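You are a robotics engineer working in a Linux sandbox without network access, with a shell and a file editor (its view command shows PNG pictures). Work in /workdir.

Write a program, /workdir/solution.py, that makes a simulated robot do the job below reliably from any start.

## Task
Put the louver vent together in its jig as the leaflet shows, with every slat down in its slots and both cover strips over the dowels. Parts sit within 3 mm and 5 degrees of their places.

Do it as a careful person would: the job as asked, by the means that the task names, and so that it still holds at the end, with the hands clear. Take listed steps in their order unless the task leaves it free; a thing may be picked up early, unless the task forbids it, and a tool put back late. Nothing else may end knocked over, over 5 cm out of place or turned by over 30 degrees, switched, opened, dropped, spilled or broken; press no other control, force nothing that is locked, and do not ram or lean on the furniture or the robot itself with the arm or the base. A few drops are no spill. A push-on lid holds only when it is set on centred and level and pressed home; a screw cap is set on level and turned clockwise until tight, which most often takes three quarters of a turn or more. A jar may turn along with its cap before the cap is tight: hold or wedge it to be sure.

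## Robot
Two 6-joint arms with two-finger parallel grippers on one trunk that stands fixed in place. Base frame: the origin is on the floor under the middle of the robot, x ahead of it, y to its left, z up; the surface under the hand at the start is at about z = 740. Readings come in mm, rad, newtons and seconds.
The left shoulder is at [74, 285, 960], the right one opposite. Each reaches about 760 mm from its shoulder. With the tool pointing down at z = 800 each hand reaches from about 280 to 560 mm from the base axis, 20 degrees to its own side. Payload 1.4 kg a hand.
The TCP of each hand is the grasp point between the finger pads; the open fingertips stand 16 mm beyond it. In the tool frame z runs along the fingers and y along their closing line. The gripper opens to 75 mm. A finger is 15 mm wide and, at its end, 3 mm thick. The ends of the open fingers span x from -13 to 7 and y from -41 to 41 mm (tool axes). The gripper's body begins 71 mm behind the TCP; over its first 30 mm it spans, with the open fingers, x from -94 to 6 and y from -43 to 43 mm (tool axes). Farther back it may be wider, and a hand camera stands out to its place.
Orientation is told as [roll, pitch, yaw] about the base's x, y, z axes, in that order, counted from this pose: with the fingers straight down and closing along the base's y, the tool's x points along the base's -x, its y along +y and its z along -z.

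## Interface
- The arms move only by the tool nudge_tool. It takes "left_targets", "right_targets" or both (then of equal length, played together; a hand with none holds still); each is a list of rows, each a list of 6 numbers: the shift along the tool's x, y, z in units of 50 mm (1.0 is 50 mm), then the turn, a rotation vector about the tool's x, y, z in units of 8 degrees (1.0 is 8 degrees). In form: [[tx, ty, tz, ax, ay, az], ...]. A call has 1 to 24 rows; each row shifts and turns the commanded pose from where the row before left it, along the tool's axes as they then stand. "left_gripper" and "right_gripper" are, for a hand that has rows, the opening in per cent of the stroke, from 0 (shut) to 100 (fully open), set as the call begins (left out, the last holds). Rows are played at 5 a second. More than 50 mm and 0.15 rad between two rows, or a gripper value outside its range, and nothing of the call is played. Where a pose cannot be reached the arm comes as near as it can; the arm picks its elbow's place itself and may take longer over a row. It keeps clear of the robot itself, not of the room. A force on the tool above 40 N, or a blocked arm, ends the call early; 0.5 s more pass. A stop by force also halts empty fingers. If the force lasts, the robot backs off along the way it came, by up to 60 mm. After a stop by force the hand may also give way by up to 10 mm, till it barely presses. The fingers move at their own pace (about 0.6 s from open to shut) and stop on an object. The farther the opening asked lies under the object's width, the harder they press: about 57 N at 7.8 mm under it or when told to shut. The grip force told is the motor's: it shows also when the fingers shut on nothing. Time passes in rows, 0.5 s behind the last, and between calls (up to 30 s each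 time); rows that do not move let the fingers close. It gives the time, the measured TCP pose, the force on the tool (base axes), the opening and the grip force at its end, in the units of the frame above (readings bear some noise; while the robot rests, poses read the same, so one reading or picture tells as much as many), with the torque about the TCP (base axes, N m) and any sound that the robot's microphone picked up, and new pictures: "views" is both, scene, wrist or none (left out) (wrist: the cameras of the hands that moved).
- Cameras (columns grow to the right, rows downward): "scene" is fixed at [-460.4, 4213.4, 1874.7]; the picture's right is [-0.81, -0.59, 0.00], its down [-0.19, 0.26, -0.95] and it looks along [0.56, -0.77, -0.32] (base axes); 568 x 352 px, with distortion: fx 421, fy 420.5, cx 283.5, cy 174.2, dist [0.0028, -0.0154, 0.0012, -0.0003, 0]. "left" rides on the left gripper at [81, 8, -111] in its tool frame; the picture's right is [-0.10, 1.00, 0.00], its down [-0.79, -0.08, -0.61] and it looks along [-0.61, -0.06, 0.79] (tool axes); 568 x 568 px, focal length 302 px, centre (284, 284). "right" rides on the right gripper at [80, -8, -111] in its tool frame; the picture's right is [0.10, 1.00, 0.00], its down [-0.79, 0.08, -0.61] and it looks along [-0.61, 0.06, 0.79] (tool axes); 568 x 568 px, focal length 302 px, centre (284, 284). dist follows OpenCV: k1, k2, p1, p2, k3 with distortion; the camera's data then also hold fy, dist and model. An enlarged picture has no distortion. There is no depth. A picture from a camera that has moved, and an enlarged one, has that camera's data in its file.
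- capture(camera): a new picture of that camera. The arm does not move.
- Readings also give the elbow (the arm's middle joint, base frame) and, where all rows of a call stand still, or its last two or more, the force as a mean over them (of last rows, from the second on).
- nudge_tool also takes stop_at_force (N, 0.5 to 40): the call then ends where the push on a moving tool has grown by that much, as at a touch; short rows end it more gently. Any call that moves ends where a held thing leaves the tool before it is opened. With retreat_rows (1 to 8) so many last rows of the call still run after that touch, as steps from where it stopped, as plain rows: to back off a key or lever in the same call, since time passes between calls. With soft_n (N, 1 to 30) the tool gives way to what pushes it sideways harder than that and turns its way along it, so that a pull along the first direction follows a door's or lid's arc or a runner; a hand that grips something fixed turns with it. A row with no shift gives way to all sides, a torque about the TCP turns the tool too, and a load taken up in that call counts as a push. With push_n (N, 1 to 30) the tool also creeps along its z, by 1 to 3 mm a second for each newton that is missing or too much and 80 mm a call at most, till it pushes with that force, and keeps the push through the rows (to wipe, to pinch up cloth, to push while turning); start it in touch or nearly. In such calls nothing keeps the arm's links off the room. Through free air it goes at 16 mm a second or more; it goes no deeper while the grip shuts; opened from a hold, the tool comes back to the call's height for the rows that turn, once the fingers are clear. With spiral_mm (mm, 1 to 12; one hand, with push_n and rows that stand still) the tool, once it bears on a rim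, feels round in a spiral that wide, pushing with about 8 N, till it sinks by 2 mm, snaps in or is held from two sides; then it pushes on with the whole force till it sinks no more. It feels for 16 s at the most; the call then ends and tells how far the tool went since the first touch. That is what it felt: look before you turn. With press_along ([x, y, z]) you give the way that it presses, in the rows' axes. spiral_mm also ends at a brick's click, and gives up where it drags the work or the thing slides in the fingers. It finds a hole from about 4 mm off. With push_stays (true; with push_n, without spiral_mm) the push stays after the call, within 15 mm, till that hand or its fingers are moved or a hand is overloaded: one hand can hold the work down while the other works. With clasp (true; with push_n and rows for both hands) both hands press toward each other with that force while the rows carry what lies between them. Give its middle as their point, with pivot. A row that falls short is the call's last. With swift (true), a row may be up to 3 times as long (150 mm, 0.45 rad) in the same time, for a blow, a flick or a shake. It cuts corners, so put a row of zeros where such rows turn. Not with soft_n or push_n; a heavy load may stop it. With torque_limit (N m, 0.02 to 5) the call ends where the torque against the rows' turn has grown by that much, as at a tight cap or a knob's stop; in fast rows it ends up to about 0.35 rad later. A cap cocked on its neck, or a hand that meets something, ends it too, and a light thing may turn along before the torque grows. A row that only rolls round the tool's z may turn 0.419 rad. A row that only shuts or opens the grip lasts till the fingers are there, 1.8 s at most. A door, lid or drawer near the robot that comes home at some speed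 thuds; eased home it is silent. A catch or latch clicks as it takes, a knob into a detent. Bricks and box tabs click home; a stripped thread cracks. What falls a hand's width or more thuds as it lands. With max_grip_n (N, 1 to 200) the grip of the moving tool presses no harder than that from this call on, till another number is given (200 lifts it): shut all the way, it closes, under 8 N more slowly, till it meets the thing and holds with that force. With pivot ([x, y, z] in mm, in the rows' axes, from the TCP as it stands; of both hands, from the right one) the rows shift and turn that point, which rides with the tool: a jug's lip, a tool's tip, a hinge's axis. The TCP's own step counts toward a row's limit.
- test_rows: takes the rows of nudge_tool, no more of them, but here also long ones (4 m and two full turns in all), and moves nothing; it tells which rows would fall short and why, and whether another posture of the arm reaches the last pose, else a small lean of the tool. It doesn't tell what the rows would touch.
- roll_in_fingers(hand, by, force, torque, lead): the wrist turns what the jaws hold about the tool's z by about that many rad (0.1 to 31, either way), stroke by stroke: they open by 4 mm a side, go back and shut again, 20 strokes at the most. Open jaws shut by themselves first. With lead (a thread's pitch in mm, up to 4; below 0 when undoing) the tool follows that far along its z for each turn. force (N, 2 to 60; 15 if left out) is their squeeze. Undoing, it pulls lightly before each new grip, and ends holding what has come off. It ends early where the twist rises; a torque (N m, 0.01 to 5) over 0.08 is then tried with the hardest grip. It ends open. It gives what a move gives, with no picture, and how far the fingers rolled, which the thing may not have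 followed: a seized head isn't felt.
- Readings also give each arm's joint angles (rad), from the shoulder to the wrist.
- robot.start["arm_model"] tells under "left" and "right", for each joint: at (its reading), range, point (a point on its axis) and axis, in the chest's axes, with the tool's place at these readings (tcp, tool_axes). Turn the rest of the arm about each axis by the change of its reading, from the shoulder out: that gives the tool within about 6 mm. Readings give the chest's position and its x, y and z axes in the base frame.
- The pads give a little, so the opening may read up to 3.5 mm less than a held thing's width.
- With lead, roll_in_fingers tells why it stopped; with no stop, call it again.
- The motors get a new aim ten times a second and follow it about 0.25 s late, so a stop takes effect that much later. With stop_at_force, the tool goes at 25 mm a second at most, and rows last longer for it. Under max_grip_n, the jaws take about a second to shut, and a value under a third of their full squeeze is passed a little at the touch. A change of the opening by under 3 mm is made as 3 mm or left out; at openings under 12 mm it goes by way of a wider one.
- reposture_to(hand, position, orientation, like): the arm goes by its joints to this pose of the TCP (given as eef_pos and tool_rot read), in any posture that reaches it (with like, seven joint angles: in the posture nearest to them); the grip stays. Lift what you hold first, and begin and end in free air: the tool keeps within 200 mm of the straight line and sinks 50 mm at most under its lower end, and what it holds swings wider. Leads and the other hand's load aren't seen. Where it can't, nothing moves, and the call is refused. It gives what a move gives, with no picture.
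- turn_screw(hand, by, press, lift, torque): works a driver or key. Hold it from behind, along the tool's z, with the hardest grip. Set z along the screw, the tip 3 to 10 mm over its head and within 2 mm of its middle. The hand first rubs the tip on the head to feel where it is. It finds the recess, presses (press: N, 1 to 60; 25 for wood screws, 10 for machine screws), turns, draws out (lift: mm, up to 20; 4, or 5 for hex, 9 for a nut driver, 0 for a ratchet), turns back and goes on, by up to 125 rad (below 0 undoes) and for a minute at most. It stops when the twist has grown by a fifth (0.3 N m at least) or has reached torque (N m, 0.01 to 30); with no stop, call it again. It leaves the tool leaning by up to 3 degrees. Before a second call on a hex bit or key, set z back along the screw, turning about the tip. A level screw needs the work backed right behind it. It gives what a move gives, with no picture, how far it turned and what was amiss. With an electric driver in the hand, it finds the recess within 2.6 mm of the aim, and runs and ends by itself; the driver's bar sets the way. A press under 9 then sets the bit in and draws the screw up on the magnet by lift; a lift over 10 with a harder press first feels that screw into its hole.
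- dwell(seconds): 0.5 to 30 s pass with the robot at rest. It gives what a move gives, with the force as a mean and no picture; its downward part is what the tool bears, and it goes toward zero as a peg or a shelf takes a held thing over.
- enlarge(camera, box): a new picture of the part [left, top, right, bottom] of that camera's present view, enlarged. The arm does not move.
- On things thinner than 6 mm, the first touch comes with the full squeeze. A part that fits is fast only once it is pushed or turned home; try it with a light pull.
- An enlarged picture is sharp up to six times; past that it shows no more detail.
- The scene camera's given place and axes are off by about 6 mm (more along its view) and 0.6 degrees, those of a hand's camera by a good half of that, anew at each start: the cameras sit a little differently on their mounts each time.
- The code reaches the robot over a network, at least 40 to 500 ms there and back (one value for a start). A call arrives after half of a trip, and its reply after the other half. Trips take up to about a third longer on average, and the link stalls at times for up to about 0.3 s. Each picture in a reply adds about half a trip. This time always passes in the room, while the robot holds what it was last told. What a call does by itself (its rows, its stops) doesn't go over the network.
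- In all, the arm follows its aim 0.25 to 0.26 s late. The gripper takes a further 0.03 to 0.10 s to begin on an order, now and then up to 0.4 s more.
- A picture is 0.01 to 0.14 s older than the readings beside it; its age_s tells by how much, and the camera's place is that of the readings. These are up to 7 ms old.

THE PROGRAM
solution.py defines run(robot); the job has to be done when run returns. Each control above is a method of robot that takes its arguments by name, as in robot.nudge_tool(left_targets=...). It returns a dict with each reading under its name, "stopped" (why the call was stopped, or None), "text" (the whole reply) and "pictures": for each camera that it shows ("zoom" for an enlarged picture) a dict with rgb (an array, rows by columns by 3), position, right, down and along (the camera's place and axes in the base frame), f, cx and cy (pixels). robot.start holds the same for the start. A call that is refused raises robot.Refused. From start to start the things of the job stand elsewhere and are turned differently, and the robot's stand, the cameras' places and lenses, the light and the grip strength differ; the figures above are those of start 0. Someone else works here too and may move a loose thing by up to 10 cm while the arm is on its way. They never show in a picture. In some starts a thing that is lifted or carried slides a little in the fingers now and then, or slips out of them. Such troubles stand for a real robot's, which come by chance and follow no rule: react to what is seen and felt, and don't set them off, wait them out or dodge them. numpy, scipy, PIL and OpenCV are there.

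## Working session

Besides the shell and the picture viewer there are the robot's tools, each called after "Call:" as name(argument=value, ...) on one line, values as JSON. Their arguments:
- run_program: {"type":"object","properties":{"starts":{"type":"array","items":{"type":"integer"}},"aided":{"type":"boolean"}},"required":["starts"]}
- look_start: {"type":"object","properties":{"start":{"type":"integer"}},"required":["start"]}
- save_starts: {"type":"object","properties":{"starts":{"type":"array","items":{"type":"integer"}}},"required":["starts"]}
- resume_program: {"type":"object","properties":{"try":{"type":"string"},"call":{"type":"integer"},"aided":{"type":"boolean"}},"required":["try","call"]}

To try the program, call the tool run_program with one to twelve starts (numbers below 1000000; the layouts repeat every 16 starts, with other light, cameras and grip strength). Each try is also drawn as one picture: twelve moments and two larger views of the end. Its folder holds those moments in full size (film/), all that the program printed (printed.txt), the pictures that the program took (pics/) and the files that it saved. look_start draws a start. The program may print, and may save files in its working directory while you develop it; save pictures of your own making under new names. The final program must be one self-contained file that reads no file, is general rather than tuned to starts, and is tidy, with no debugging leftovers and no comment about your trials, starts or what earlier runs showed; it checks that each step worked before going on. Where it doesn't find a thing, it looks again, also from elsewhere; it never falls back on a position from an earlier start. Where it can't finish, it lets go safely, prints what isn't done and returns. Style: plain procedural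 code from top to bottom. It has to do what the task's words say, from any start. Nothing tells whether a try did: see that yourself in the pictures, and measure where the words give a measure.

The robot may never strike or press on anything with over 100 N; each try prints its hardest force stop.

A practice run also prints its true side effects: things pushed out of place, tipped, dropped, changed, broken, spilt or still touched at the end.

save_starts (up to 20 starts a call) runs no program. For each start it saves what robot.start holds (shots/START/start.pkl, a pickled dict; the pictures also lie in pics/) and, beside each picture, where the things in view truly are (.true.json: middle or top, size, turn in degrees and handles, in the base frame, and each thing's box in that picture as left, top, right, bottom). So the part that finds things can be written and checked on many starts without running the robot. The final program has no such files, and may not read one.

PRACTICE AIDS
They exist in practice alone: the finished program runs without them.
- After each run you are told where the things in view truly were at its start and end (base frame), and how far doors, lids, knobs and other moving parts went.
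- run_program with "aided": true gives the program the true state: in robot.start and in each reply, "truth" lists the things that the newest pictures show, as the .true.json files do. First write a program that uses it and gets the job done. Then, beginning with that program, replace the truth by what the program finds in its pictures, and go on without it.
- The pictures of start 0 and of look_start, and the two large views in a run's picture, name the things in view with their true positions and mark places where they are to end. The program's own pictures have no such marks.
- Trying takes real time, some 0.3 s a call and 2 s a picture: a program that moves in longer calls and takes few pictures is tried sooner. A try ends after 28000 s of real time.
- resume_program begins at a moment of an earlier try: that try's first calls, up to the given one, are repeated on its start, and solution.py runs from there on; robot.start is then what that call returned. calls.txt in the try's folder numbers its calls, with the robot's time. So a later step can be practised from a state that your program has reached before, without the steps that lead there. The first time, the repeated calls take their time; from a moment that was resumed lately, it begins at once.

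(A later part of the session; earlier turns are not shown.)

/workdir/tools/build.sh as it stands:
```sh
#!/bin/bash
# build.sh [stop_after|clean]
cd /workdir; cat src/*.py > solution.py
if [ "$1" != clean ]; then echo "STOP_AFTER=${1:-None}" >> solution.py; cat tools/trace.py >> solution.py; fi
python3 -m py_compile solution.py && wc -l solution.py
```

```bash
cd /workdir; cat src/h_job.py
```

```text
# ---------------------------------------------------------------- taking and placing
# The way into each seat, in the seat's frame: rows of x, then y and z of the end that goes in first
# and y and z of the other end. Each part feels along what it meets, so the rows overshoot a little.

STILE_WAY = (168, [(4, -4, 32, -4, 32), (4, -4, 18, -4, 28), (4, -4, 7, -4, 18), (-3.5, -4, 7, -4, 18),
                   (-3.5, -4, 6.5, -4, 6.5), (0, 3.5, 6, 3.5, 6), (0, 1.5, 0, 1.5, 0)])
WAY_IN = {
    'near stile': STILE_WAY, 'far stile': STILE_WAY,
    'rail': (82, [(3.5, 4, 45, 4, 45), (3.5, 4, 26, 4, 33), (3.5, 4, 14.5, 4, 23), (-3.5, 4, 14.5, 4, 23),
                  (-3.5, 4, 14, 4, 14), (0, -3.5, 14, -3.5, 14), (0, -1, 0, -1, 0)]),
    'dowel': (100, [(0, 0, 55, 0, 55), (0, 0, 44, 0, 44), (0, 0, 30, 0, 30), (0, 0, 0, 0, 0)]),
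    'slat': (87, [(3.5, 14, 58, 14, 58), (3.5, 5, 45, 5, 56), (3.5, -1.4, 37, 3, 48), (-3, -1.5, 36, 3, 47),
                  (-3, -1.5, 35, 3, 42.5), (-3, -1.5, 34, -1.5, 36), (0, -0.5, 26, -0.5, 26), (0, 0, 0, 0, 0)]),
    'strip': (149, [(0, 0, 36, 0, 36), (0, 0, 26, 0, 26), (0, 0, 14, 0, 14), (0, 0, 0, 0, 0)])}
SLIDES = (28, -28, 56, -56, 84, -84)


def way_in(kind, lift, mirrored):
    half, rows = WAY_IN[kind]
    x, y1, z1, y2, z2 = np.array(rows, float).T
    z1, z2, sign = np.maximum(z1 - lift, 0), np.maximum(z2 - lift, 0), -1 if mirrored else 1
    slope = sign * np.degrees(0.5 / half)
    return shift(sign * x, (y1 + y2) / 2, (z1 + z2) / 2) @ spin(0, slope * (z1 - z2), slope * (y2 - y1))


def borne_out(tally, least=0.42):
    return support(tally) > least and tally[1, 0] + 1.5 > 0.8 * least * tally[1, 1]


def refit(name, views, doubts, about=np.eye(4), loose=None, slides=()):
    """Fit a thing anew, allowing it more and more to have moved. Gives the best tally that is borne out."""
    saved, best = snapshot(), (0, None, None)
    for k, (doubt, slide) in enumerate([(doubt, 0) for doubt in doubts] + [(doubts[-1], slide) for slide in slides]):
        NODE[name]['T'] = NODE[name]['T'] @ shift(slide)
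        loosen(loose or name, doubt, about)
        tally = sum(measure_all(view, [name])[name] for view in views)
        score = credit(tally) - 0.03 * min(k, 4)
        if borne_out(tally) and score > best[0] and (tally[1, 0] > 6 or not slide):
            best = score, snapshot(), tally
        restore(saved)
        if best[0] > 0.65:
            break
    if best[1]:
        restore(best[1])
    take_reading(views[-1]['reply'])
    return best[2]


def refit_in_hand(name, views, slides=()):
    """A held part can slide on the pads and swing about them. True if it is seen."""
    doubts = [spread((mm, 0.1, mm), (0.2, degrees, 0.2)) for mm, degrees in ((0.7, 0.7), (4, 4), (13, 11))]
    return refit(name, views, doubts, inv(NODE[name]['T']) @ PADS, slides=slides) is not None


def views_on(hand, name, points=()):
    """This hand's view as it stands, enlarged too if the part is small in it; its neighbours are fitted."""
    views = [take_view(hand)]
    neighbours(name, views[0])
    for view in close_view(views[0], np.vstack([marks(name), *points])):
        neighbours(name, view)
        views = [view]
    return views


def forget(name):
    """Take a thing as lost; a slat or dowel that stood in its holder is lost with it."""
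    holder = NODE[name]['parent']
    NODE[holder if holder in ('comb', 'block') else name]['known'] = False


def let_go(hand, width):
    """Open the fingers; the part is then taken to be where they held it."""
    name = ARM[hand]['holds']
    set_node(name, 'jig', inv(pose('jig')) @ pose(name), spread(1, 0.5))
    ARM[hand]['holds'] = None
    set_grip(hand, max(width, 13))


def still_there(hand, name):
    """Look whether a part lies where it lay. A bar's end has to be seen, if need be from elsewhere."""
    holder, views = NODE[name]['parent'], views_on(hand, name)
    if holder in HANDS:
        return refit_in_hand(name, views)
    doubts, loose = [spread(0.7, 0.3), spread(3, 1.5)], name if holder == 'jig' else holder
    tally = refit(name, views, doubts, loose=loose)
    if tally is None or tally[1, 1] < 4:
        go(hand, choose_view(hand, [marks(name)]))
        tally = refit(name, views_on(hand, name), doubts, loose=loose)
    if tally is None:
        forget(name)
    return tally is not None


def take(leg):
    """Look at the part from just over it, grip it and lift it."""
    hand, name = leg['hand'], leg['name']
    holder = NODE[name]['parent']
    aloft = holder in HANDS

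    def tool(mm):
        return within_reach(hand, back_off(pose(name) @ leg['approach'], mm, aloft))

    go(hand, tool(70), leg['opening'])
    if not still_there(hand, name):
        raise Setback(f'the {name} was not where it had been')
    if gap(pose(hand), tool(70))[0] > 25:
        go(hand, tool(70))
    settle(hand, tool(30), within=1.5)
    glide(hand, [pose(name) @ leg['approach']], 5, jiggle=0.5)
    set_grip(hand, 0)
    if ARM[hand]['width'] < leg['width'] - 4.2:
        set_grip(hand, leg['opening'])
        glide(hand, [back_off(pose(hand), 60, aloft)])
        if not aloft:
            forget(name)
        raise Setback(f'the fingers missed the {name}')
    askew = min(gap(leg['approach'], S @ leg['grasp'])[1] for S in symmetries(NODE[name]['kind'])) / 10
    set_node(name, hand, inv(leg['grasp']), spread(0.3, 0.5))
    loosen(name, spread((1.5 + askew, 0, 1.5 + askew), (0.5, 1 + askew, 0.3)), leg['grasp'] @ PADS)
    ARM[hand].update(holds=name, misses=0)
    if aloft:
        ARM[holder]['holds'] = None
        set_grip(holder, ARM[holder]['width'] + 20)
        glide(holder, [back_off(pose(holder), 55, True)])
    else:
        start = pose(hand)
        glide(hand, [back_off(start, 28, False)], 4, jiggle=0.5)
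        glide(hand, [within_reach(hand, back_off(start, 70, False))])
    refit_in_hand(name, [take_view(hand)])


def leave(leg):
    """Bring the held part to its stopover: hold it out to the other hand, or set it on the table."""
    hand, name = leg['hand'], leg['name']
    T = leg['stopover'] @ leg['grasp']
    if leg['aloft']:
        go(hand, T)
        settle(hand, T)
        return
    go(hand, back_off(T, 40, False))
    refit_in_hand(name, [view_of(OTHER[hand], [marks(name)])], SLIDES)
    T = leg['stopover'] @ inv(NODE[name]['T'])
    settle(hand, back_off(T, 20, False))
    glide(hand, [back_off(T, -8, False)], 3)
    let_go(hand, leg['width'] + 18)
    glide(hand, [back_off(T, 60, False)])


def surroundings(seat):
    """Points of the jig and of the seated parts close to a seat."""
    points = np.vstack([put(pose(n), MODEL[NODE[n]['kind']]['edges'][:, :3]) for n in ['jig'] + JOB['seated']])
    local = put(inv(seat_frame(seat) @ seat['fit']), points)
    near = np.flatnonzero((np.abs(local) < MODEL[seat['kind']]['half'] + 25).all(1) & (points[:, 2] > TABLE + BOARD + 5))
    return points[near[::len(near) // 60 + 1]]


def off_seat(name, seat, part=None):
    """How far the two ends of a part lie from their places, in the seat's axes."""
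    half = MODEL[seat['kind']]['half'][0]
    ends = triple([-half, half], 0, 0)
    have = put(inv(seat_frame(seat)) @ pose(name), ends)
    want = put(seat['fit'] if part is None else part, ends)
    return min((have - want, have[::-1] - want), key=np.linalg.norm)


def put_in(leg, seat, attempt):
    """Carry the held part over its seat, work it in while the other hand watches, and let go."""
    hand, name, part, kind = leg['hand'], leg['name'], leg['part'], seat['kind']
    way = way_in(kind, part[2, 3] if kind == 'slat' else 0, attempt % 2)
    out, weight = seat_frame(seat)[:3, 2], 0

    def tool(offset):
        return seat_frame(seat) @ offset @ part @ inv(NODE[name]['T'])

    def work_to(offsets, forces):
        """Go on along the way, and push harder while the part hangs back. Gives by how much it still does."""
        glide(hand, tool(offsets), 1.5, 0.5, push=-out * weight)
        for newtons in (*forces, None):
            behind = off_seat(name, seat, offsets[-1] @ part)[:, 2].mean()
            if behind < 1.5 or not newtons:
                return behind
            glide(hand, [tool(shift(z=behind - 2) @ offsets[-1])], 2.5, 0.7, 1.3, -out * (newtons + weight))

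    ARM[hand]['misses'] += 1
    go(hand, tool(way[0]))
    settle(hand, tool(way[0]), within=3)
    around = surroundings(seat)
    post = choose_view(OTHER[hand], [marks(name), around], JOB['eyes'])
    JOB['eyes'].append((post @ NODE[OTHER[hand] + ' camera']['T'])[:3, 3])
    go(OTHER[hand], post, 0)
    if not refit_in_hand(name, views_on(hand, name, [around]) + views_on(OTHER[hand], name, [around]), SLIDES):
        raise Setback(f'the {name} was not seen in the hand')
    if gap(pose(hand), tool(way[0]))[0] > 12:
        raise Setback(f'the {name} had slid in the fingers')
    settle(hand, tool(way[1]), 5)
    entered = work_to(way[2:-1], [2.5]) < 3.5
    if entered:
        weight = 2 * (kind not in ('slat', 'dowel'))
        behind = work_to(way[-1:], [3, 6, 10])
        glide(hand, [tool(shift(z=behind))], 3, 0.5, push=-out * weight)
        refit_in_hand(name, views_on(OTHER[hand], name, [around]))
    if not entered or off_seat(name, seat, part)[:, 2].max() > (8 if kind in ('slat', 'dowel', 'strip') else 4):
        glide(hand, [tool(way[1]), tool(way[0])], 3, jiggle=0.6)
        raise Setback(f'the {name} did not go in')
    let_go(hand, leg['release'])
    glide(hand, [frame(out * 25) @ pose(hand), frame(out * 35 + UP * 30) @ pose(hand)], 6)


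def push_home(hand, name, seat, newtons):
    """Press a part that stands too high down into its seat with the shut fingertips."""
    F, half = seat_frame(seat), MODEL[seat['kind']]['half']
    top, high = (np.abs(seat['fit'][2, :3]) @ half), off_seat(name, seat)[:, 2]
    along = 0 if seat['kind'] == 'dowel' else np.clip((high[1] - high[0]) / 10, -0.6, 0.6) * half[0]
    R = pose(hand)[:3, :3]
    tip = min(triple([-8.4, 7], 0, 16), key=lambda corner: F[:3, 2] @ R @ corner) if abs(R[:, 0] @ F[:3, 2]) > 0.1 else (0, 0, 16)
    over, down = (frame(put(F, [(along, 0, top + z)])[0] - R @ tip, R) for z in (high.max() + 10, -2))
    set_grip(hand, 0)
    settle(hand, over, 6)
    glide(hand, [down], 1.5, jiggle=0.5)
    glide(hand, [pose(hand)], 2.5, 0.5, 1, -F[:3, 2] * newtons)
    glide(hand, [over, back_off(over, 40, False)], 6)


def check_seat(hand, name, seat):
    """Look whether a part that was let go sits in its seat, and press it home if it stands proud."""
    for newtons in (3, 7, 12, None):
        views = views_on(OTHER[hand], name, [surroundings(seat)]) + views_on(hand, name)
        F = seat_frame(seat)
        set_node(name, 'jig', inv(pose('jig')) @ F @ seat['fit'], spread(0.5, 0.2))
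        tilt = np.degrees(1 / MODEL[seat['kind']]['half'][0])
        doubts = [spread((mm, mm, z), (2 * mm, tilt * z / 2, tilt * mm)) for mm, z in ((0.7, 0.7), (1.5, 8), (3, 22))]
        if refit(name, views, doubts, inv(seat['fit'])) is None:
            forget(name)
            raise Setback(f'the {name} was not seen in its seat')
        off = off_seat(name, seat)
        if np.abs(off[:, :2]).max() < 4 and off[:, 2].max() < 2:
            return
        if np.abs(off[:, :2]).max() > 4 or not newtons:
            break
        push_home(hand, name, seat, newtons)
    raise Setback(f'the {name} is off its seat')


# ---------------------------------------------------------------- the job

def next_leg(seat):
    """Plan for the part of this kind that is in a hand, astray or else the handiest."""
    spare = [n for n, node in NODE.items() if node['kind'] == seat['kind'] and n not in JOB['seated']]
    held = [n for n in spare if NODE[n]['parent'] in HANDS]
    for name in [] if held else spare:
        while not known(name):
            search(name if NODE[name]['parent'] == 'jig' else NODE[name]['parent'])
    astray = [n for n in spare if NODE[n]['parent'] == 'jig']
    legs, why = [], None
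    for name in held or astray or sorted({spare[0], spare[-1]}):
        try:
            legs.append(plan_leg(name, seat))
        except Setback as setback:
            why = setback
    if not legs:
        raise why
    return min(legs, key=lambda leg: leg['cost'])


def notice_drops():
    take_reading(JOB['robot'].dwell(seconds=0.5))
    for hand in HANDS:
        name = ARM[hand]['holds']
        if name and ARM[hand]['width'] < 1.2:
            let_go(hand, 0)
            forget(name)


def put_away(hand):
    """Lower what a hand still holds onto a free place of the bench, and let go."""
    name, rng = ARM[hand]['holds'], JOB['rng']
    low = marks(name)[:, 2].min() - TABLE
    T = frame(rng.uniform((-300, -300, -low), (300, 300, -low), (3000, 3))) @ pose(hand)
    T[:, :3, :3] = spin(z=rng.uniform(-90, 90, len(T)))[:, :3, :3] @ T[:, :3, :3]
    T = T[reach_cost(hand, T, back_off(T, 60, False)) < np.inf]
    arms = balls(hand, solve(hand, back_off(T, 12, False))[0], ARM[hand]['width'] + 18, load_of(hand))
    T = T[np.argmax(np.minimum(clearance(arms, obstacles()), 10) - np.linalg.norm(T[:, :3, 3] - pose(hand)[:3, 3], axis=1) / 300)]
    go(hand, back_off(T, 50, False))
    glide(hand, [back_off(T, -4, False)], 4)
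    let_go(hand, ARM[hand]['width'] + 18)
    glide(hand, [back_off(T, 60, False)])


def fill(seat):
    """Get a part into this seat. Gives None, or why it could not be done."""
    JOB.update(eyes=[], setbacks=[], shyness=0)
    setbacks = JOB['setbacks']
    for _ in range(30):
        try:
            notice_drops()
            leg = next_leg(seat)
            if 'approach' in leg:
                take(leg)
            elif 'stopover' in leg:
                leave(leg)
            else:
                put_in(leg, seat, len(JOB['eyes']))
                check_seat(leg['hand'], leg['name'], seat)
                seat['name'] = leg['name']
                JOB['seated'].append(leg['name'])
                return None
        except Setback as setback:
            setbacks.append(setback)
            if len(setbacks) > 11 or sum('not found' in str(s) for s in setbacks) > 1:
                break
    return setbacks[-1] if setbacks else 'it took too many steps'


def run(robot):
    JOB.update(robot=robot, seated=[])
    build_models()
    start_filter(robot.start)
    for hand in HANDS:
        measure_fingers(make_view(hand, robot.start['pictures'][hand]))
    survey()
    for seat in list_seats():
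        why = fill(seat)
        if why:
            print(f'Not done: the {seat["title"]} and what follows it; {why}.')
            break
    for hand in HANDS:
        try:
            if ARM[hand]['holds']:
                put_away(hand)
            park(hand)
        except Setback as setback:
            print(f'The {hand} hand was not drawn back: {setback}.')
```

```bash
cd /workdir; tools/build.sh; ls runs | tail -5
```

```text
2048 solution.py
011_start8
012_start14
012_start8
013_start14
014_start14
```

Call:
run_program(starts=[14,8,1,3], aided=true)

```text
start 14: the program ran to its end; ended at 0 s after 0 calls; force stops 0; side effects: none; picture: runs/015_start14/film.png
truly, at the start (base frame, mm): slotted stile middle [361.0, 310.0, 759.0], turned -4.0 degrees; short rail middle [458.0, -300.0, 759.0], turned -91.0 degrees; cover strip middle [377.0, 443.0, 746.0], turned -1.0 degrees; slotted stile middle [390.0, 379.0, 759.0], turned -1.0 degrees; short rail middle [635.0, -261.0, 759.0], turned -118.0 degrees; cover strip middle [421.0, 541.0, 746.0], turned -167.0 degrees; louver slat middle [200.0, -233.0, 766.0], turned 178.0 degrees; louver slat middle [228.0, -235.0, 766.0], turned 176.0 degrees; louver slat middle [256.0, -237.0, 766.0], turned 176.0 degrees; louver slat middle [284.0, -239.0, 766.0], turned 178.0 degrees; louver slat middle [312.0, -241.0, 766.0], turned 178.0 degrees; louver slat middle [340.0, -243.0, 766.0], turned 176.0 degrees; louver slat middle [368.0, -245.0, 766.0], turned 178.0 degrees; louver slat middle [396.0, -247.0, 766.0], turned 178.0 degrees; dowel middle [235.0, -383.0, 774.0], turned -93.0 degrees; dowel middle [280.0, -385.0, 774.0], turned -93.0 degrees
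truly, at the end (base frame, mm): slotted stile middle [361.0, 310.0, 759.0], turned -4.0 degrees; short rail middle [458.0, -300.0, 759.0], turned -91.0 degrees; cover strip middle [377.0, 443.0, 746.0], turned -1.0 degrees; slotted stile middle [390.0, 379.0, 759.0], turned -1.0 degrees; short rail middle [635.0, -261.0, 759.0], turned -118.0 degrees; cover strip middle [421.0, 541.0, 746.0], turned -167.0 degrees; louver slat middle [200.0, -233.0, 766.0], turned 178.0 degrees; louver slat middle [228.0, -235.0, 766.0], turned 176.0 degrees; louver slat middle [256.0, -237.0, 766.0], turned 176.0 degrees; louver slat middle [284.0, -239.0, 766.0], turned 178.0 degrees; louver slat middle [312.0, -241.0, 766.0], turned 178.0 degrees; louver slat middle [340.0, -243.0, 766.0], turned 176.0 degrees; louver slat middle [368.0, -245.0, 766.0], turned 178.0 degrees; louver slat middle [396.0, -247.0, 766.0], turned 178.0 degrees; dowel middle [235.0, -383.0, 774.0], turned -93.0 degrees; dowel middle [280.0, -385.0, 774.0], turned -93.0 degrees
 File "solution.py", line 1258, in park
    go(hand, T, first=False)
    ~~^^^^^^^^^^^^^^^^^^^^^^
  File "solution.py", line 1986, in g
    try: r=f(*a,**k)
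           ~^^^^^^^^
  File "solution.py", line 1274, in go
    raise Setback('there is no free way')
<run_path>.Setback: there is no free way

seated 0

start 8: the program ran to its end; ended at 0 s after 0 calls; force stops 0; side effects: none; picture: runs/015_start8/film.png
truly, at the start (base frame, mm): slotted stile middle [526.0, 78.0, 759.0], turned -89.0 degrees; short rail middle [491.0, -271.0, 759.0], turned -95.0 degrees; cover strip middle [424.0, 434.0, 746.0], turned 0.0 degrees; slotted stile middle [366.0, 341.0, 759.0], turned -8.0 degrees; short rail middle [664.0, -325.0, 759.0], turned 46.0 degrees; cover strip middle [424.0, 551.0, 746.0], turned -20.0 degrees; louver slat middle [197.0, -249.0, 766.0], turned 90.0 degrees; louver slat middle [225.0, -248.0, 766.0], turned 90.0 degrees; louver slat middle [253.0, -246.0, 766.0], turned 90.0 degrees; louver slat middle [281.0, -245.0, 766.0], turned 90.0 degrees; louver slat middle [309.0, -244.0, 766.0], turned 90.0 degrees; louver slat middle [337.0, -242.0, 766.0], turned 90.0 degrees; louver slat middle [365.0, -241.0, 766.0], turned 90.0 degrees; louver slat middle [393.0, -239.0, 766.0], turned 90.0 degrees; dowel middle [257.0, -383.0, 774.0], turned -110.0 degrees; dowel middle [299.0, -399.0, 774.0], turned -110.0 degrees
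truly, at the end (base frame, mm): slotted stile middle [526.0, 78.0, 759.0], turned -89.0 degrees; short rail middle [491.0, -271.0, 759.0], turned -95.0 degrees; cover strip middle [424.0, 434.0, 746.0], turned 0.0 degrees; slotted stile middle [366.0, 341.0, 759.0], turned -8.0 degrees; short rail middle [664.0, -325.0, 759.0], turned 46.0 degrees; cover strip middle [424.0, 551.0, 746.0], turned -20.0 degrees; louver slat middle [197.0, -249.0, 766.0], turned 90.0 degrees; louver slat middle [225.0, -248.0, 766.0], turned 90.0 degrees; louver slat middle [253.0, -246.0, 766.0], turned 90.0 degrees; louver slat middle [281.0, -245.0, 766.0], turned 90.0 degrees; louver slat middle [309.0, -244.0, 766.0], turned 90.0 degrees; louver slat middle [337.0, -242.0, 766.0], turned 90.0 degrees; louver slat middle [365.0, -241.0, 766.0], turned 90.0 degrees; louver slat middle [393.0, -239.0, 766.0], turned 90.0 degrees; dowel middle [257.0, -383.0, 774.0], turned -110.0 degrees; dowel middle [299.0, -399.0, 774.0], turned -110.0 degrees
 File "solution.py", line 1258, in park
    go(hand, T, first=False)
    ~~^^^^^^^^^^^^^^^^^^^^^^
  File "solution.py", line 1986, in g
    try: r=f(*a,**k)
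           ~^^^^^^^^
  File "solution.py", line 1274, in go
    raise Setback('there is no free way')
<run_path>.Setback: there is no free way

seated 0

start 1: the program ran to its end; ended at 0 s after 0 calls; force stops 0; side effects: none; picture: runs/015_start1/film.png
truly, at the start (base frame, mm): slotted stile middle [388.0, 331.0, 759.0], turned 0.0 degrees; short rail middle [480.0, -295.0, 759.0], turned -90.0 degrees; cover strip middle [405.0, 468.0, 746.0], turned 0.0 degrees; slotted stile middle [395.0, 394.0, 759.0], turned 0.0 degrees; short rail middle [558.0, -304.0, 759.0], turned 94.0 degrees; cover strip middle [498.0, 547.0, 746.0], turned -7.0 degrees; louver slat middle [202.0, -241.0, 766.0], turned 178.0 degrees; louver slat middle [230.0, -239.0, 766.0], turned 177.0 degrees; louver slat middle [258.0, -237.0, 766.0], turned 179.0 degrees; louver slat middle [285.0, -235.0, 766.0], turned 178.0 degrees; louver slat middle [313.0, -233.0, 766.0], turned 178.0 degrees; louver slat middle [341.0, -231.0, 766.0], turned 176.0 degrees; louver slat middle [369.0, -229.0, 766.0], turned 178.0 degrees; louver slat middle [397.0, -227.0, 766.0], turned 178.0 degrees; dowel middle [218.0, -409.0, 774.0], turned -112.0 degrees; dowel middle [260.0, -426.0, 774.0], turned -112.0 degrees
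truly, at the end (base frame, mm): slotted stile middle [388.0, 331.0, 759.0], turned 0.0 degrees; short rail middle [480.0, -295.0, 759.0], turned -90.0 degrees; cover strip middle [405.0, 468.0, 746.0], turned 0.0 degrees; slotted stile middle [395.0, 394.0, 759.0], turned 0.0 degrees; short rail middle [558.0, -304.0, 759.0], turned 94.0 degrees; cover strip middle [498.0, 547.0, 746.0], turned -7.0 degrees; louver slat middle [202.0, -241.0, 766.0], turned 178.0 degrees; louver slat middle [230.0, -239.0, 766.0], turned 177.0 degrees; louver slat middle [258.0, -237.0, 766.0], turned 179.0 degrees; louver slat middle [285.0, -235.0, 766.0], turned 178.0 degrees; louver slat middle [313.0, -233.0, 766.0], turned 178.0 degrees; louver slat middle [341.0, -231.0, 766.0], turned 176.0 degrees; louver slat middle [369.0, -229.0, 766.0], turned 178.0 degrees; louver slat middle [397.0, -227.0, 766.0], turned 178.0 degrees; dowel middle [218.0, -409.0, 774.0], turned -112.0 degrees; dowel middle [260.0, -426.0, 774.0], turned -112.0 degrees
 File "solution.py", line 1258, in park
    go(hand, T, first=False)
    ~~^^^^^^^^^^^^^^^^^^^^^^
  File "solution.py", line 1986, in g
    try: r=f(*a,**k)
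           ~^^^^^^^^
  File "solution.py", line 1274, in go
    raise Setback('there is no free way')
<run_path>.Setback: there is no free way

seated 0

start 3: the program ran to its end; ended at 3 s after 3 calls; force stops 0; side effects: none; picture: runs/015_start3/film.png
truly, at the start (base frame, mm): slotted stile middle [510.0, 323.0, 759.0], turned 3.0 degrees; short rail middle [469.0, -478.0, 759.0], turned -2.0 degrees; cover strip middle [520.0, 453.0, 746.0], turned 0.0 degrees; slotted stile middle [506.0, 399.0, 759.0], turned -1.0 degrees; short rail middle [730.0, -306.0, 759.0], turned -146.0 degrees; cover strip middle [622.0, 582.0, 746.0], turned -163.0 degrees; louver slat middle [375.0, -218.0, 766.0], turned 90.0 degrees; louver slat middle [403.0, -219.0, 766.0], turned 179.0 degrees; louver slat middle [431.0, -220.0, 766.0], turned 90.0 degrees; louver slat middle [459.0, -221.0, 766.0], turned 90.0 degrees; louver slat middle [487.0, -221.0, 766.0], turned 90.0 degrees; louver slat middle [515.0, -222.0, 766.0], turned 90.0 degrees; louver slat middle [543.0, -223.0, 766.0], turned 90.0 degrees; louver slat middle [571.0, -224.0, 766.0], turned 90.0 degrees; dowel middle [417.0, -356.0, 774.0], turned -93.0 degrees; dowel middle [462.0, -358.0, 774.0], turned -93.0 degrees
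truly, at the end (base frame, mm): slotted stile middle [510.0, 323.0, 759.0], turned 3.0 degrees; short rail middle [469.0, -478.0, 759.0], turned -2.0 degrees; cover strip middle [520.0, 453.0, 746.0], turned 0.0 degrees; slotted stile middle [506.0, 399.0, 759.0], turned -1.0 degrees; short rail middle [730.0, -306.0, 759.0], turned -146.0 degrees; cover strip middle [622.0, 582.0, 746.0], turned -163.0 degrees; louver slat middle [375.0, -218.0, 766.0], turned 90.0 degrees; louver slat middle [403.0, -219.0, 766.0], turned 179.0 degrees; louver slat middle [431.0, -220.0, 766.0], turned 90.0 degrees; louver slat middle [459.0, -221.0, 766.0], turned 90.0 degrees; louver slat middle [487.0, -221.0, 766.0], turned 90.0 degrees; louver slat middle [515.0, -222.0, 766.0], turned 90.0 degrees; louver slat middle [543.0, -223.0, 766.0], turned 90.0 degrees; louver slat middle [571.0, -224.0, 766.0], turned 90.0 degrees; dowel middle [417.0, -356.0, 774.0], turned -93.0 degrees; dowel middle [462.0, -358.0, 774.0], turned -93.0 degrees
 File "solution.py", line 1258, in park
    go(hand, T, first=False)
    ~~^^^^^^^^^^^^^^^^^^^^^^
  File "solution.py", line 1986, in g
    try: r=f(*a,**k)
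           ~^^^^^^^^
  File "solution.py", line 1274, in go
    raise Setback('there is no free way')
<run_path>.Setback: there is no free way

seated 0
```

```bash
cd /workdir; cat src/a_head.py; cat runs/015_start14/trace.txt | tail -30; cat tools/dev.py tools/replay.py
```

```text
"""Put the louver vent together in its jig.

The hand cameras measure everything. Edge models of the parts are fitted to each picture, and one
Kalman filter holds the poses of the parts together with the errors of both arms. Grasps, views and
paths are chosen from the arm model. Lengths are in mm, poses are 4 x 4 matrices in the base frame.
"""
import itertools

import cv2
import numpy as np
from scipy.ndimage import gaussian_filter1d
from scipy.sparse.csgraph import dijkstra
from scipy.spatial import ConvexHull
from scipy.spatial.distance import cdist
from scipy.spatial.transform import Rotation

HANDS = ('left', 'right')
OTHER = {'left': 'right', 'right': 'left'}
TABLE = 740.0
STROKE = 75.0
UP = np.array([0.0, 0.0, 1.0])

JOB = {}      # the robot, the filter's covariance and the random generator
ARM = {}      # per hand: its build, its errors, its last reading and its command
NODE = {}     # per frame in the filter: its parent, its pose there and its place in the covariance
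MODEL = {}    # per kind of thing: edges, solids and size


# ---------------------------------------------------------------- poses

def unit(v):
    v = np.asarray(v, float)
    return v / np.maximum(np.linalg.norm(v, axis=-1, keepdims=True), 1e-12)


def turn(v):
    v = np.asarray(v, float)
    return Rotation.from_rotvec(v.reshape(-1, 3)).as_matrix().reshape(v.shape + (3,))


def frame(p=(0, 0, 0), R=np.eye(3)):
    p, R = np.asarray(p, float), np.asarray(R, float)
    T = np.zeros(np.broadcast_shapes(p.shape[:-1], R.shape[:-2]) + (4, 4))
    T[..., :3, :3], T[..., :3, 3], T[..., 3, 3] = R, p, 1
    return T


def triple(x, y, z):
    return np.stack(np.broadcast_arrays(x, y, z), -1).astype(float)


def shift(x=0, y=0, z=0):
    return frame(triple(x, y, z))


def spin(x=0, y=0, z=0):
    """A pure turn by a rotation vector in degrees."""
    return frame(R=turn(np.radians(triple(x, y, z))))


def inv(T):
    R = np.swapaxes(T[..., :3, :3], -1, -2)
    return frame(-(R @ T[..., :3, 3:])[..., 0], R)


def put(T, points):
    return np.asarray(points, float) @ np.swapaxes(T[..., :3, :3], -1, -2) + T[..., None, :3, 3]


def twist(d):
    return frame(d[..., :3], turn(d[..., 3:]))


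def untwist(T):
    return np.r_[T[:3, 3], Rotation.from_matrix(T[:3, :3]).as_rotvec()]


def adjoint(T):
    R = T[:3, :3]
    return np.block([[R, np.cross(T[:3, 3], R.T).T], [np.zeros((3, 3)), R]])


def gap(A, B):
    """Distance in mm and angle in degrees between two poses."""
    d = untwist(inv(A) @ B)
    return np.linalg.norm(d[:3]), np.degrees(np.linalg.norm(d[3:]))


def spread(mm, degrees):
    return np.r_[np.broadcast_to(mm, 3), np.radians(np.broadcast_to(degrees, 3))]


def grid(*axes):
    return [g.ravel() for g in np.meshgrid(*axes, indexing='ij')]


# ---------------------------------------------------------------- arm model

# Balls round the hand, as rows of centre and radius in the tool frame: palm, wrist, camera and fingers.
PALM_BALLS = np.array([(x, y, -78, 34) for x in (-68, -44, -20) for y in (-30, 30)]
                      + [(-44, 0, -120, 52), (25, 0, -122, 24), (58, 0, -122, 24), (86, 0, -120, 28)], float)
OWN_BALLS = np.vstack([PALM_BALLS[[0, 1, 4, 5, 6]], (86, 0, -124, 38), (-10, 0, -10, 38)])
STIFFNESS = np.array([80, 80, 80, 10, 10, 10])    # N m per rad


def learn_arm(start, hand):
    """Read the link lengths and joint ranges from the robot's own description."""
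    told = start['arm_model'][hand]
    used = [0, 1, 3, 4, 5, 6]
    points = np.array(told['point'])[used] + start['chest position']
    axes = unit(np.array(told['axis'])[used])
    T = frame(np.add(told['tcp'], start['chest position']),
              Rotation.from_matrix(np.array(told['tool_axes']).T).as_matrix())
    wrist = points[5] + axes[5] * ((points[4] - points[5]) @ axes[5])
    arm = ARM[hand] = dict(
        base=points[0] * [1, 1, 0],
        shoulder=(np.linalg.norm(points[1, :2] - points[0, :2]), points[1, 2]),
        links=np.linalg.norm(np.diff(np.vstack([points[1:4], wrist]), axis=0), axis=1),
        wrist=put(inv(T), [wrist])[0], errors=np.zeros(12), holds=None)
    at = angles(hand, T)[0]
    sign = np.sign((forward(hand, at)[2] * axes).sum(1))
    ends = at[:, None] + sign[:, None] * (np.array(told['range'])[used] - np.array(told['at'])[used, None])
    arm['low'], arm['high'] = ends.min(1), ends.max(1)


def angles(hand, T):
    """Joint angles for tool poses, and by how many mm the arm could still stretch."""
    arm = ARM[hand]
    upper, fore, last = arm['links']
    x, y, z = T[..., :3, 0], T[..., :3, 1], T[..., :3, 2]
    wrist = T[..., :3, 3] + T[..., :3, :3] @ arm['wrist'] - arm['base']
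    out = unit(wrist * [1, 1, 0])
    side = np.cross(UP, out)
    lean = np.arcsin(np.clip((z * side).sum(-1), -1, 1))
    dip = np.pi / 2 - np.arctan2((z * out).sum(-1), -z[..., 2])
    r = (wrist * out).sum(-1) - arm['shoulder'][0] - last * np.cos(dip)
    h = wrist[..., 2] - arm['shoulder'][1] + last * np.sin(dip)
    span = np.hypot(r, h)
    bend = np.arccos(np.clip((span ** 2 - upper ** 2 - fore ** 2) / (2 * upper * fore), -1, 1))
    lift = -np.arctan2(h, r) - np.arctan2(fore * np.sin(bend), upper + fore * np.cos(bend))
    roll = np.arctan2((x * side).sum(-1), (y * side).sum(-1))
    a = np.stack([np.arctan2(out[..., 1], out[..., 0]), lift, bend, dip - lift - bend, lean, roll], -1)
    return a, upper + fore - span


def forward(hand, a):
    """Tool pose, a point on each joint's axis and those axes, for joint angles."""
    arm = ARM[hand]
    out = triple(np.cos(a[..., 0]), np.sin(a[..., 0]), 0)
    side = np.cross(UP, out)
    points = [arm['base'] + 0 * out, arm['base'] + out * arm['shoulder'][0] + UP * arm['shoulder'][1]]
    for k, length in enumerate(arm['links']):
        dip = a[..., 1:k + 2].sum(-1, keepdims=True)
        link = out * np.cos(dip) - UP * np.sin(dip)
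        points.append(points[-1] + length * link)
    lean, roll = a[..., 4:5], a[..., 5:6]
    z = link * np.cos(lean) + side * np.sin(lean)
    across = side * np.cos(lean) - link * np.sin(lean)
    y = across * np.cos(roll) - np.cross(across, z) * np.sin(roll)
    R = np.stack([np.cross(y, z), y, z], -1)
    axes = np.stack([UP + 0 * out, side, side, side, np.cross(link, side), z], -2)
    return frame(points[-1] - R @ arm['wrist'], R), np.stack(points + points[-1:], -2), axes


def weight_torques(hand, a):
    """Rough torque of the arm's own weight on each joint, in N m."""
    T, points, axes = forward(hand, a)
    centres = [(points[..., k, :] + points[..., k + 1, :]) / 2 for k in (1, 2, 3, 4)]
    centres.append(put(T, [(-25, 0, -85)])[..., 0, :])
    torques = np.zeros(a.shape)
    for k, (centre, kg) in enumerate(zip(centres, (1.3, 1.0, 0.45, 0.4, 0.75))):
        moment = np.cross(centre[..., None, :] - points, -UP * kg * 0.00981)
        torques[..., :k + 2] += (moment * axes).sum(-1)[..., :k + 2]
    return torques


def joint_errors(hand, a):
    errors = ARM[hand]['errors']
    return errors[:6] + errors[6:] * weight_torques(hand, a)


def true_pose(hand, a):
    """Where the tool truly is when the joints read a; also the joints' points and axes."""
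    base = NODE[hand + ' base']['T']
    T, points, axes = forward(hand, a + joint_errors(hand, a))
    return base @ T @ NODE[hand + ' play']['T'], put(base, points), axes @ base[:3, :3].T


def own_room(hand, a):
    """How far a hand stays from where the robot would stop it for its trunk or the arm's own shoulder."""
    T, points, _ = forward(hand, a)
    centres, radii = put(T, OWN_BALLS[:, :3]), OWN_BALLS[:, 3]
    trunk = np.hypot(np.maximum(centres[..., 0] - 137, 0), np.maximum(centres[..., 2] - 866, 0))
    out = centres - points[..., 1:2, :]
    upper = unit(points[..., 2:3, :] - points[..., 1:2, :])
    arm = np.linalg.norm(out - upper * np.maximum((out * upper).sum(-1, keepdims=True), 0), axis=-1) - 42
    foot = np.linalg.norm(np.maximum(np.abs(centres - ARM[hand]['base']) - UP * 960, 0), axis=-1) - 56
    return (np.minimum(np.minimum(trunk, arm), foot) - radii).min(-1) - JOB['shyness']


def solve(hand, T):
    """The joint readings that truly put the tool at T, and the room left to the arm's limits."""
    arm = ARM[hand]
    a, stretch = angles(hand, inv(NODE[hand + ' base']['T']) @ T @ inv(NODE[hand + ' play']['T']))
    a = a - joint_errors(hand, a)
    upper, fore = arm['links'][:2]
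    span = np.sqrt(upper ** 2 + fore ** 2 + 2 * upper * fore * np.cos(np.maximum(a[..., 2], 0)))
    limits = 100 * np.minimum(a - arm['low'], arm['high'] - a)[..., [0, 1, 3, 4, 5]].min(-1) - 6
    folded = 100 * (arm['high'][2] - a[..., 2]) - 10
    return a, np.min([stretch - 5, upper + fore - span - 5, limits, folded, own_room(hand, a) - 2], 0)
         ~~~~^^^^^^^^^^^^^^^^^^^^^^^^^^^^^^^^^^^^^^^^^^^^^^^^^^^^^^^^^^^^^^^
  File "solution.py", line 1953, in run
    survey()
    ~~~~~~^^
  File "solution.py", line 1372, in survey
    views = {hand: survey_views(hand) for hand in HANDS}
                   ~~~~~~~~~~~~^^^^^^
  File "solution.py", line 1365, in survey_views
    go(hand, frame((x, y, z), Rotation.from_euler('xyz', turns, degrees=True).as_matrix()) @ spin(y=180), 0)
    ~~^^^^^^^^^^^^^^^^^^^^^^^^^^^^^^^^^^^^^^^^^^^^^^^^^^^^^^^^^^^^^^^^^^^^^^^^^^^^^^^^^^^^^^^^^^^^^^^^^^^^^^
  File "solution.py", line 1986, in g
    try: r=f(*a,**k)
           ~^^^^^^^^
  File "solution.py", line 1270, in go
    park(other)
    ~~~~^^^^^^^
  File "solution.py", line 1986, in g
    try: r=f(*a,**k)
           ~^^^^^^^^
  File "solution.py", line 1258, in park
    go(hand, T, first=False)
    ~~^^^^^^^^^^^^^^^^^^^^^^
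  File "solution.py", line 1986, in g
    try: r=f(*a,**k)
           ~^^^^^^^^
  File "solution.py", line 1274, in go
    raise Setback('there is no free way')
<run_path>.Setback: there is no free way

[0] END 0 t=0 cpu=1
import os,sys,glob,pickle,time
os.environ['OMP_NUM_THREADS']=os.environ['OPENBLAS_NUM_THREADS']='1'
for _f in sorted(glob.glob('/workdir/src/*.py')): exec(compile(open(_f).read(),_f,'exec'))
np.set_printoptions(precision=2,suppress=True,linewidth=190)
def rgb_of(v): return np.clip(np.exp(v['log'])-12,0,255).astype(np.uint8)
def draw(v,names=None,scale=1,gamma=.8,fingers=False):
    im=(255*(rgb_of(v)[...,::-1]/255.)**gamma).astype(np.uint8)
    im=cv2.resize(im,None,fx=scale,fy=scale,interpolation=cv2.INTER_CUBIC);C=pose(v['hand']+' camera');B=bodies_in_room(v['hand'])
    L=[(NODE[n]['kind'],pose(n),B) for n in (things() if names is None else names)]
    if fingers: L+=[(k,pose(v['hand'])@o,[]) for k,o in finger_offsets(ARM[v['hand']]['width']).items()]
    for k,T,B in L:
        e,uv,n,J=visible_edges(v,C,k,T,B)
        for p,q in zip((uv+.5)*scale-.5,n):
            t=np.array([q[1],-q[0]])*1.2*scale
            cv2.line(im,tuple(((p-t)*16).astype(int).tolist()),tuple(((p+t)*16).astype(int).tolist()),(0,255,0),1,cv2.LINE_AA,4)
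    return im[::-1,::-1]
def sheet(ims,cols,path='/workdir/view/a.jpg',scale=1):
    ims=[cv2.resize(np.ascontiguousarray(i),None,fx=scale,fy=scale,interpolation=cv2.INTER_AREA) for i in ims]
    ims+=[0*ims[0]]*(-len(ims)%cols)
    cv2.imwrite(path,np.vstack([np.hstack(ims[i:i+cols]) for i in range(0,len(ims),cols)]),[1,88])
def load_survey(run):
    L=pickle.load(open(f'/workdir/runs/{run}/log.pkl','rb'));NODE.clear();ARM.clear();build_models();start_filter(L[0]);V=[]
    for r in L[1:]:
        take_reading(r)
        for h,p in (r.get('pictures') or {}).items(): V.append(make_view(h,p))
    return L,V
def truth_of(L):
    T={}
    for r in L:
        tr=r.get('truth') or []
        for t in (tr['things'] if isinstance(tr,dict) else tr): T[(t['name'],tuple(t['centre']))]=t
    return list(T.values())
def miss(name,TR):
    key=NODE[name]['kind'].split()[-1];c=[t for t in TR if t['name'].endswith(key)]
    if not c: return np.full(2,np.nan)
    d=[pose(name)[:2,3]-t['centre'][:2] for t in c];return min(d,key=np.linalg.norm)
def ortho(v,T,P):
    return sample(rgb_of(v),project(v,put(inv(pose(v['hand']+' camera'))@T,P.reshape(-1,3))).reshape(P.shape[:2]+(2,)))[...,::-1].copy()
def full_survey(run):
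    L,V=load_survey(run);sight_jig(V[0]);sight_jig(V[7])
    for v in V: measure_all(v)
    list_things();o=[]
    for n in ('comb','near stile','far stile','strip 1','strip 2','rail 1','rail 2','block','leaflet'):
        find(n,V,least=.3);o.append(JOB['score'][0])
        if n=='far stile': tell_stiles_apart(V)
    return L,V,np.array(o)
# exec after dev.py:  replay(run, state, calls=None) runs fill() from a saved state on the logged replies
import pickle
class _Done(BaseException): pass
def load_log(run):
    L=[];f=open(glob.glob(f'/workdir/runs/{run}')[0]+'/log.pkl','rb')
    while True:
        try: L.append(pickle.load(f))
        except Exception: return L
def decode(q):
    q=dict(q)
    if q.get('pictures'): q['pictures']={c:dict(p,rgb=cv2.imdecode(p['rgb'],1)) for c,p in q['pictures'].items()}
    return q
class Replay:
    replay=True
    class Refused(Exception): pass
    def __init__(s,L,at,until): s.L=L;s.at=at;s.until=until;s.start=decode(L[0][2])
    def __getattr__(s,n):
        def f(**k):
            s.at+=1
            if s.at>=len(s.L) or s.at>s.until or s.L[s.at][0]!=n: print('replay ends at',s.at,n);raise _Done()
            return decode(s.L[s.at][2])
        return f
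def load_state(run,name):
    build_models();s=pickle.load(open(glob.glob(f'/workdir/runs/{run}')[0]+f'/{name}.pkl','rb'))
    restore(s[0]);JOB.update(reply=s[1],rng=s[2],seated=s[3],eyes=[],setbacks=[],shyness=0);JOB['bench']=s[7] if len(s)>7 else ConvexHull(np.vstack([marks(n) for n in things()])[:,:2]).equations;seats=list_seats()
    for seat,n in zip(seats,s[3]): seat['name']=n
    return s,seats
def replay(run,k,until=1e9):
    s,seats=load_state(run,f'state{k:02d}');JOB['robot']=Replay(load_log(run),s[4],until)
    try: print(fill(seats[k]))
    except _Done: pass
    return seats
```

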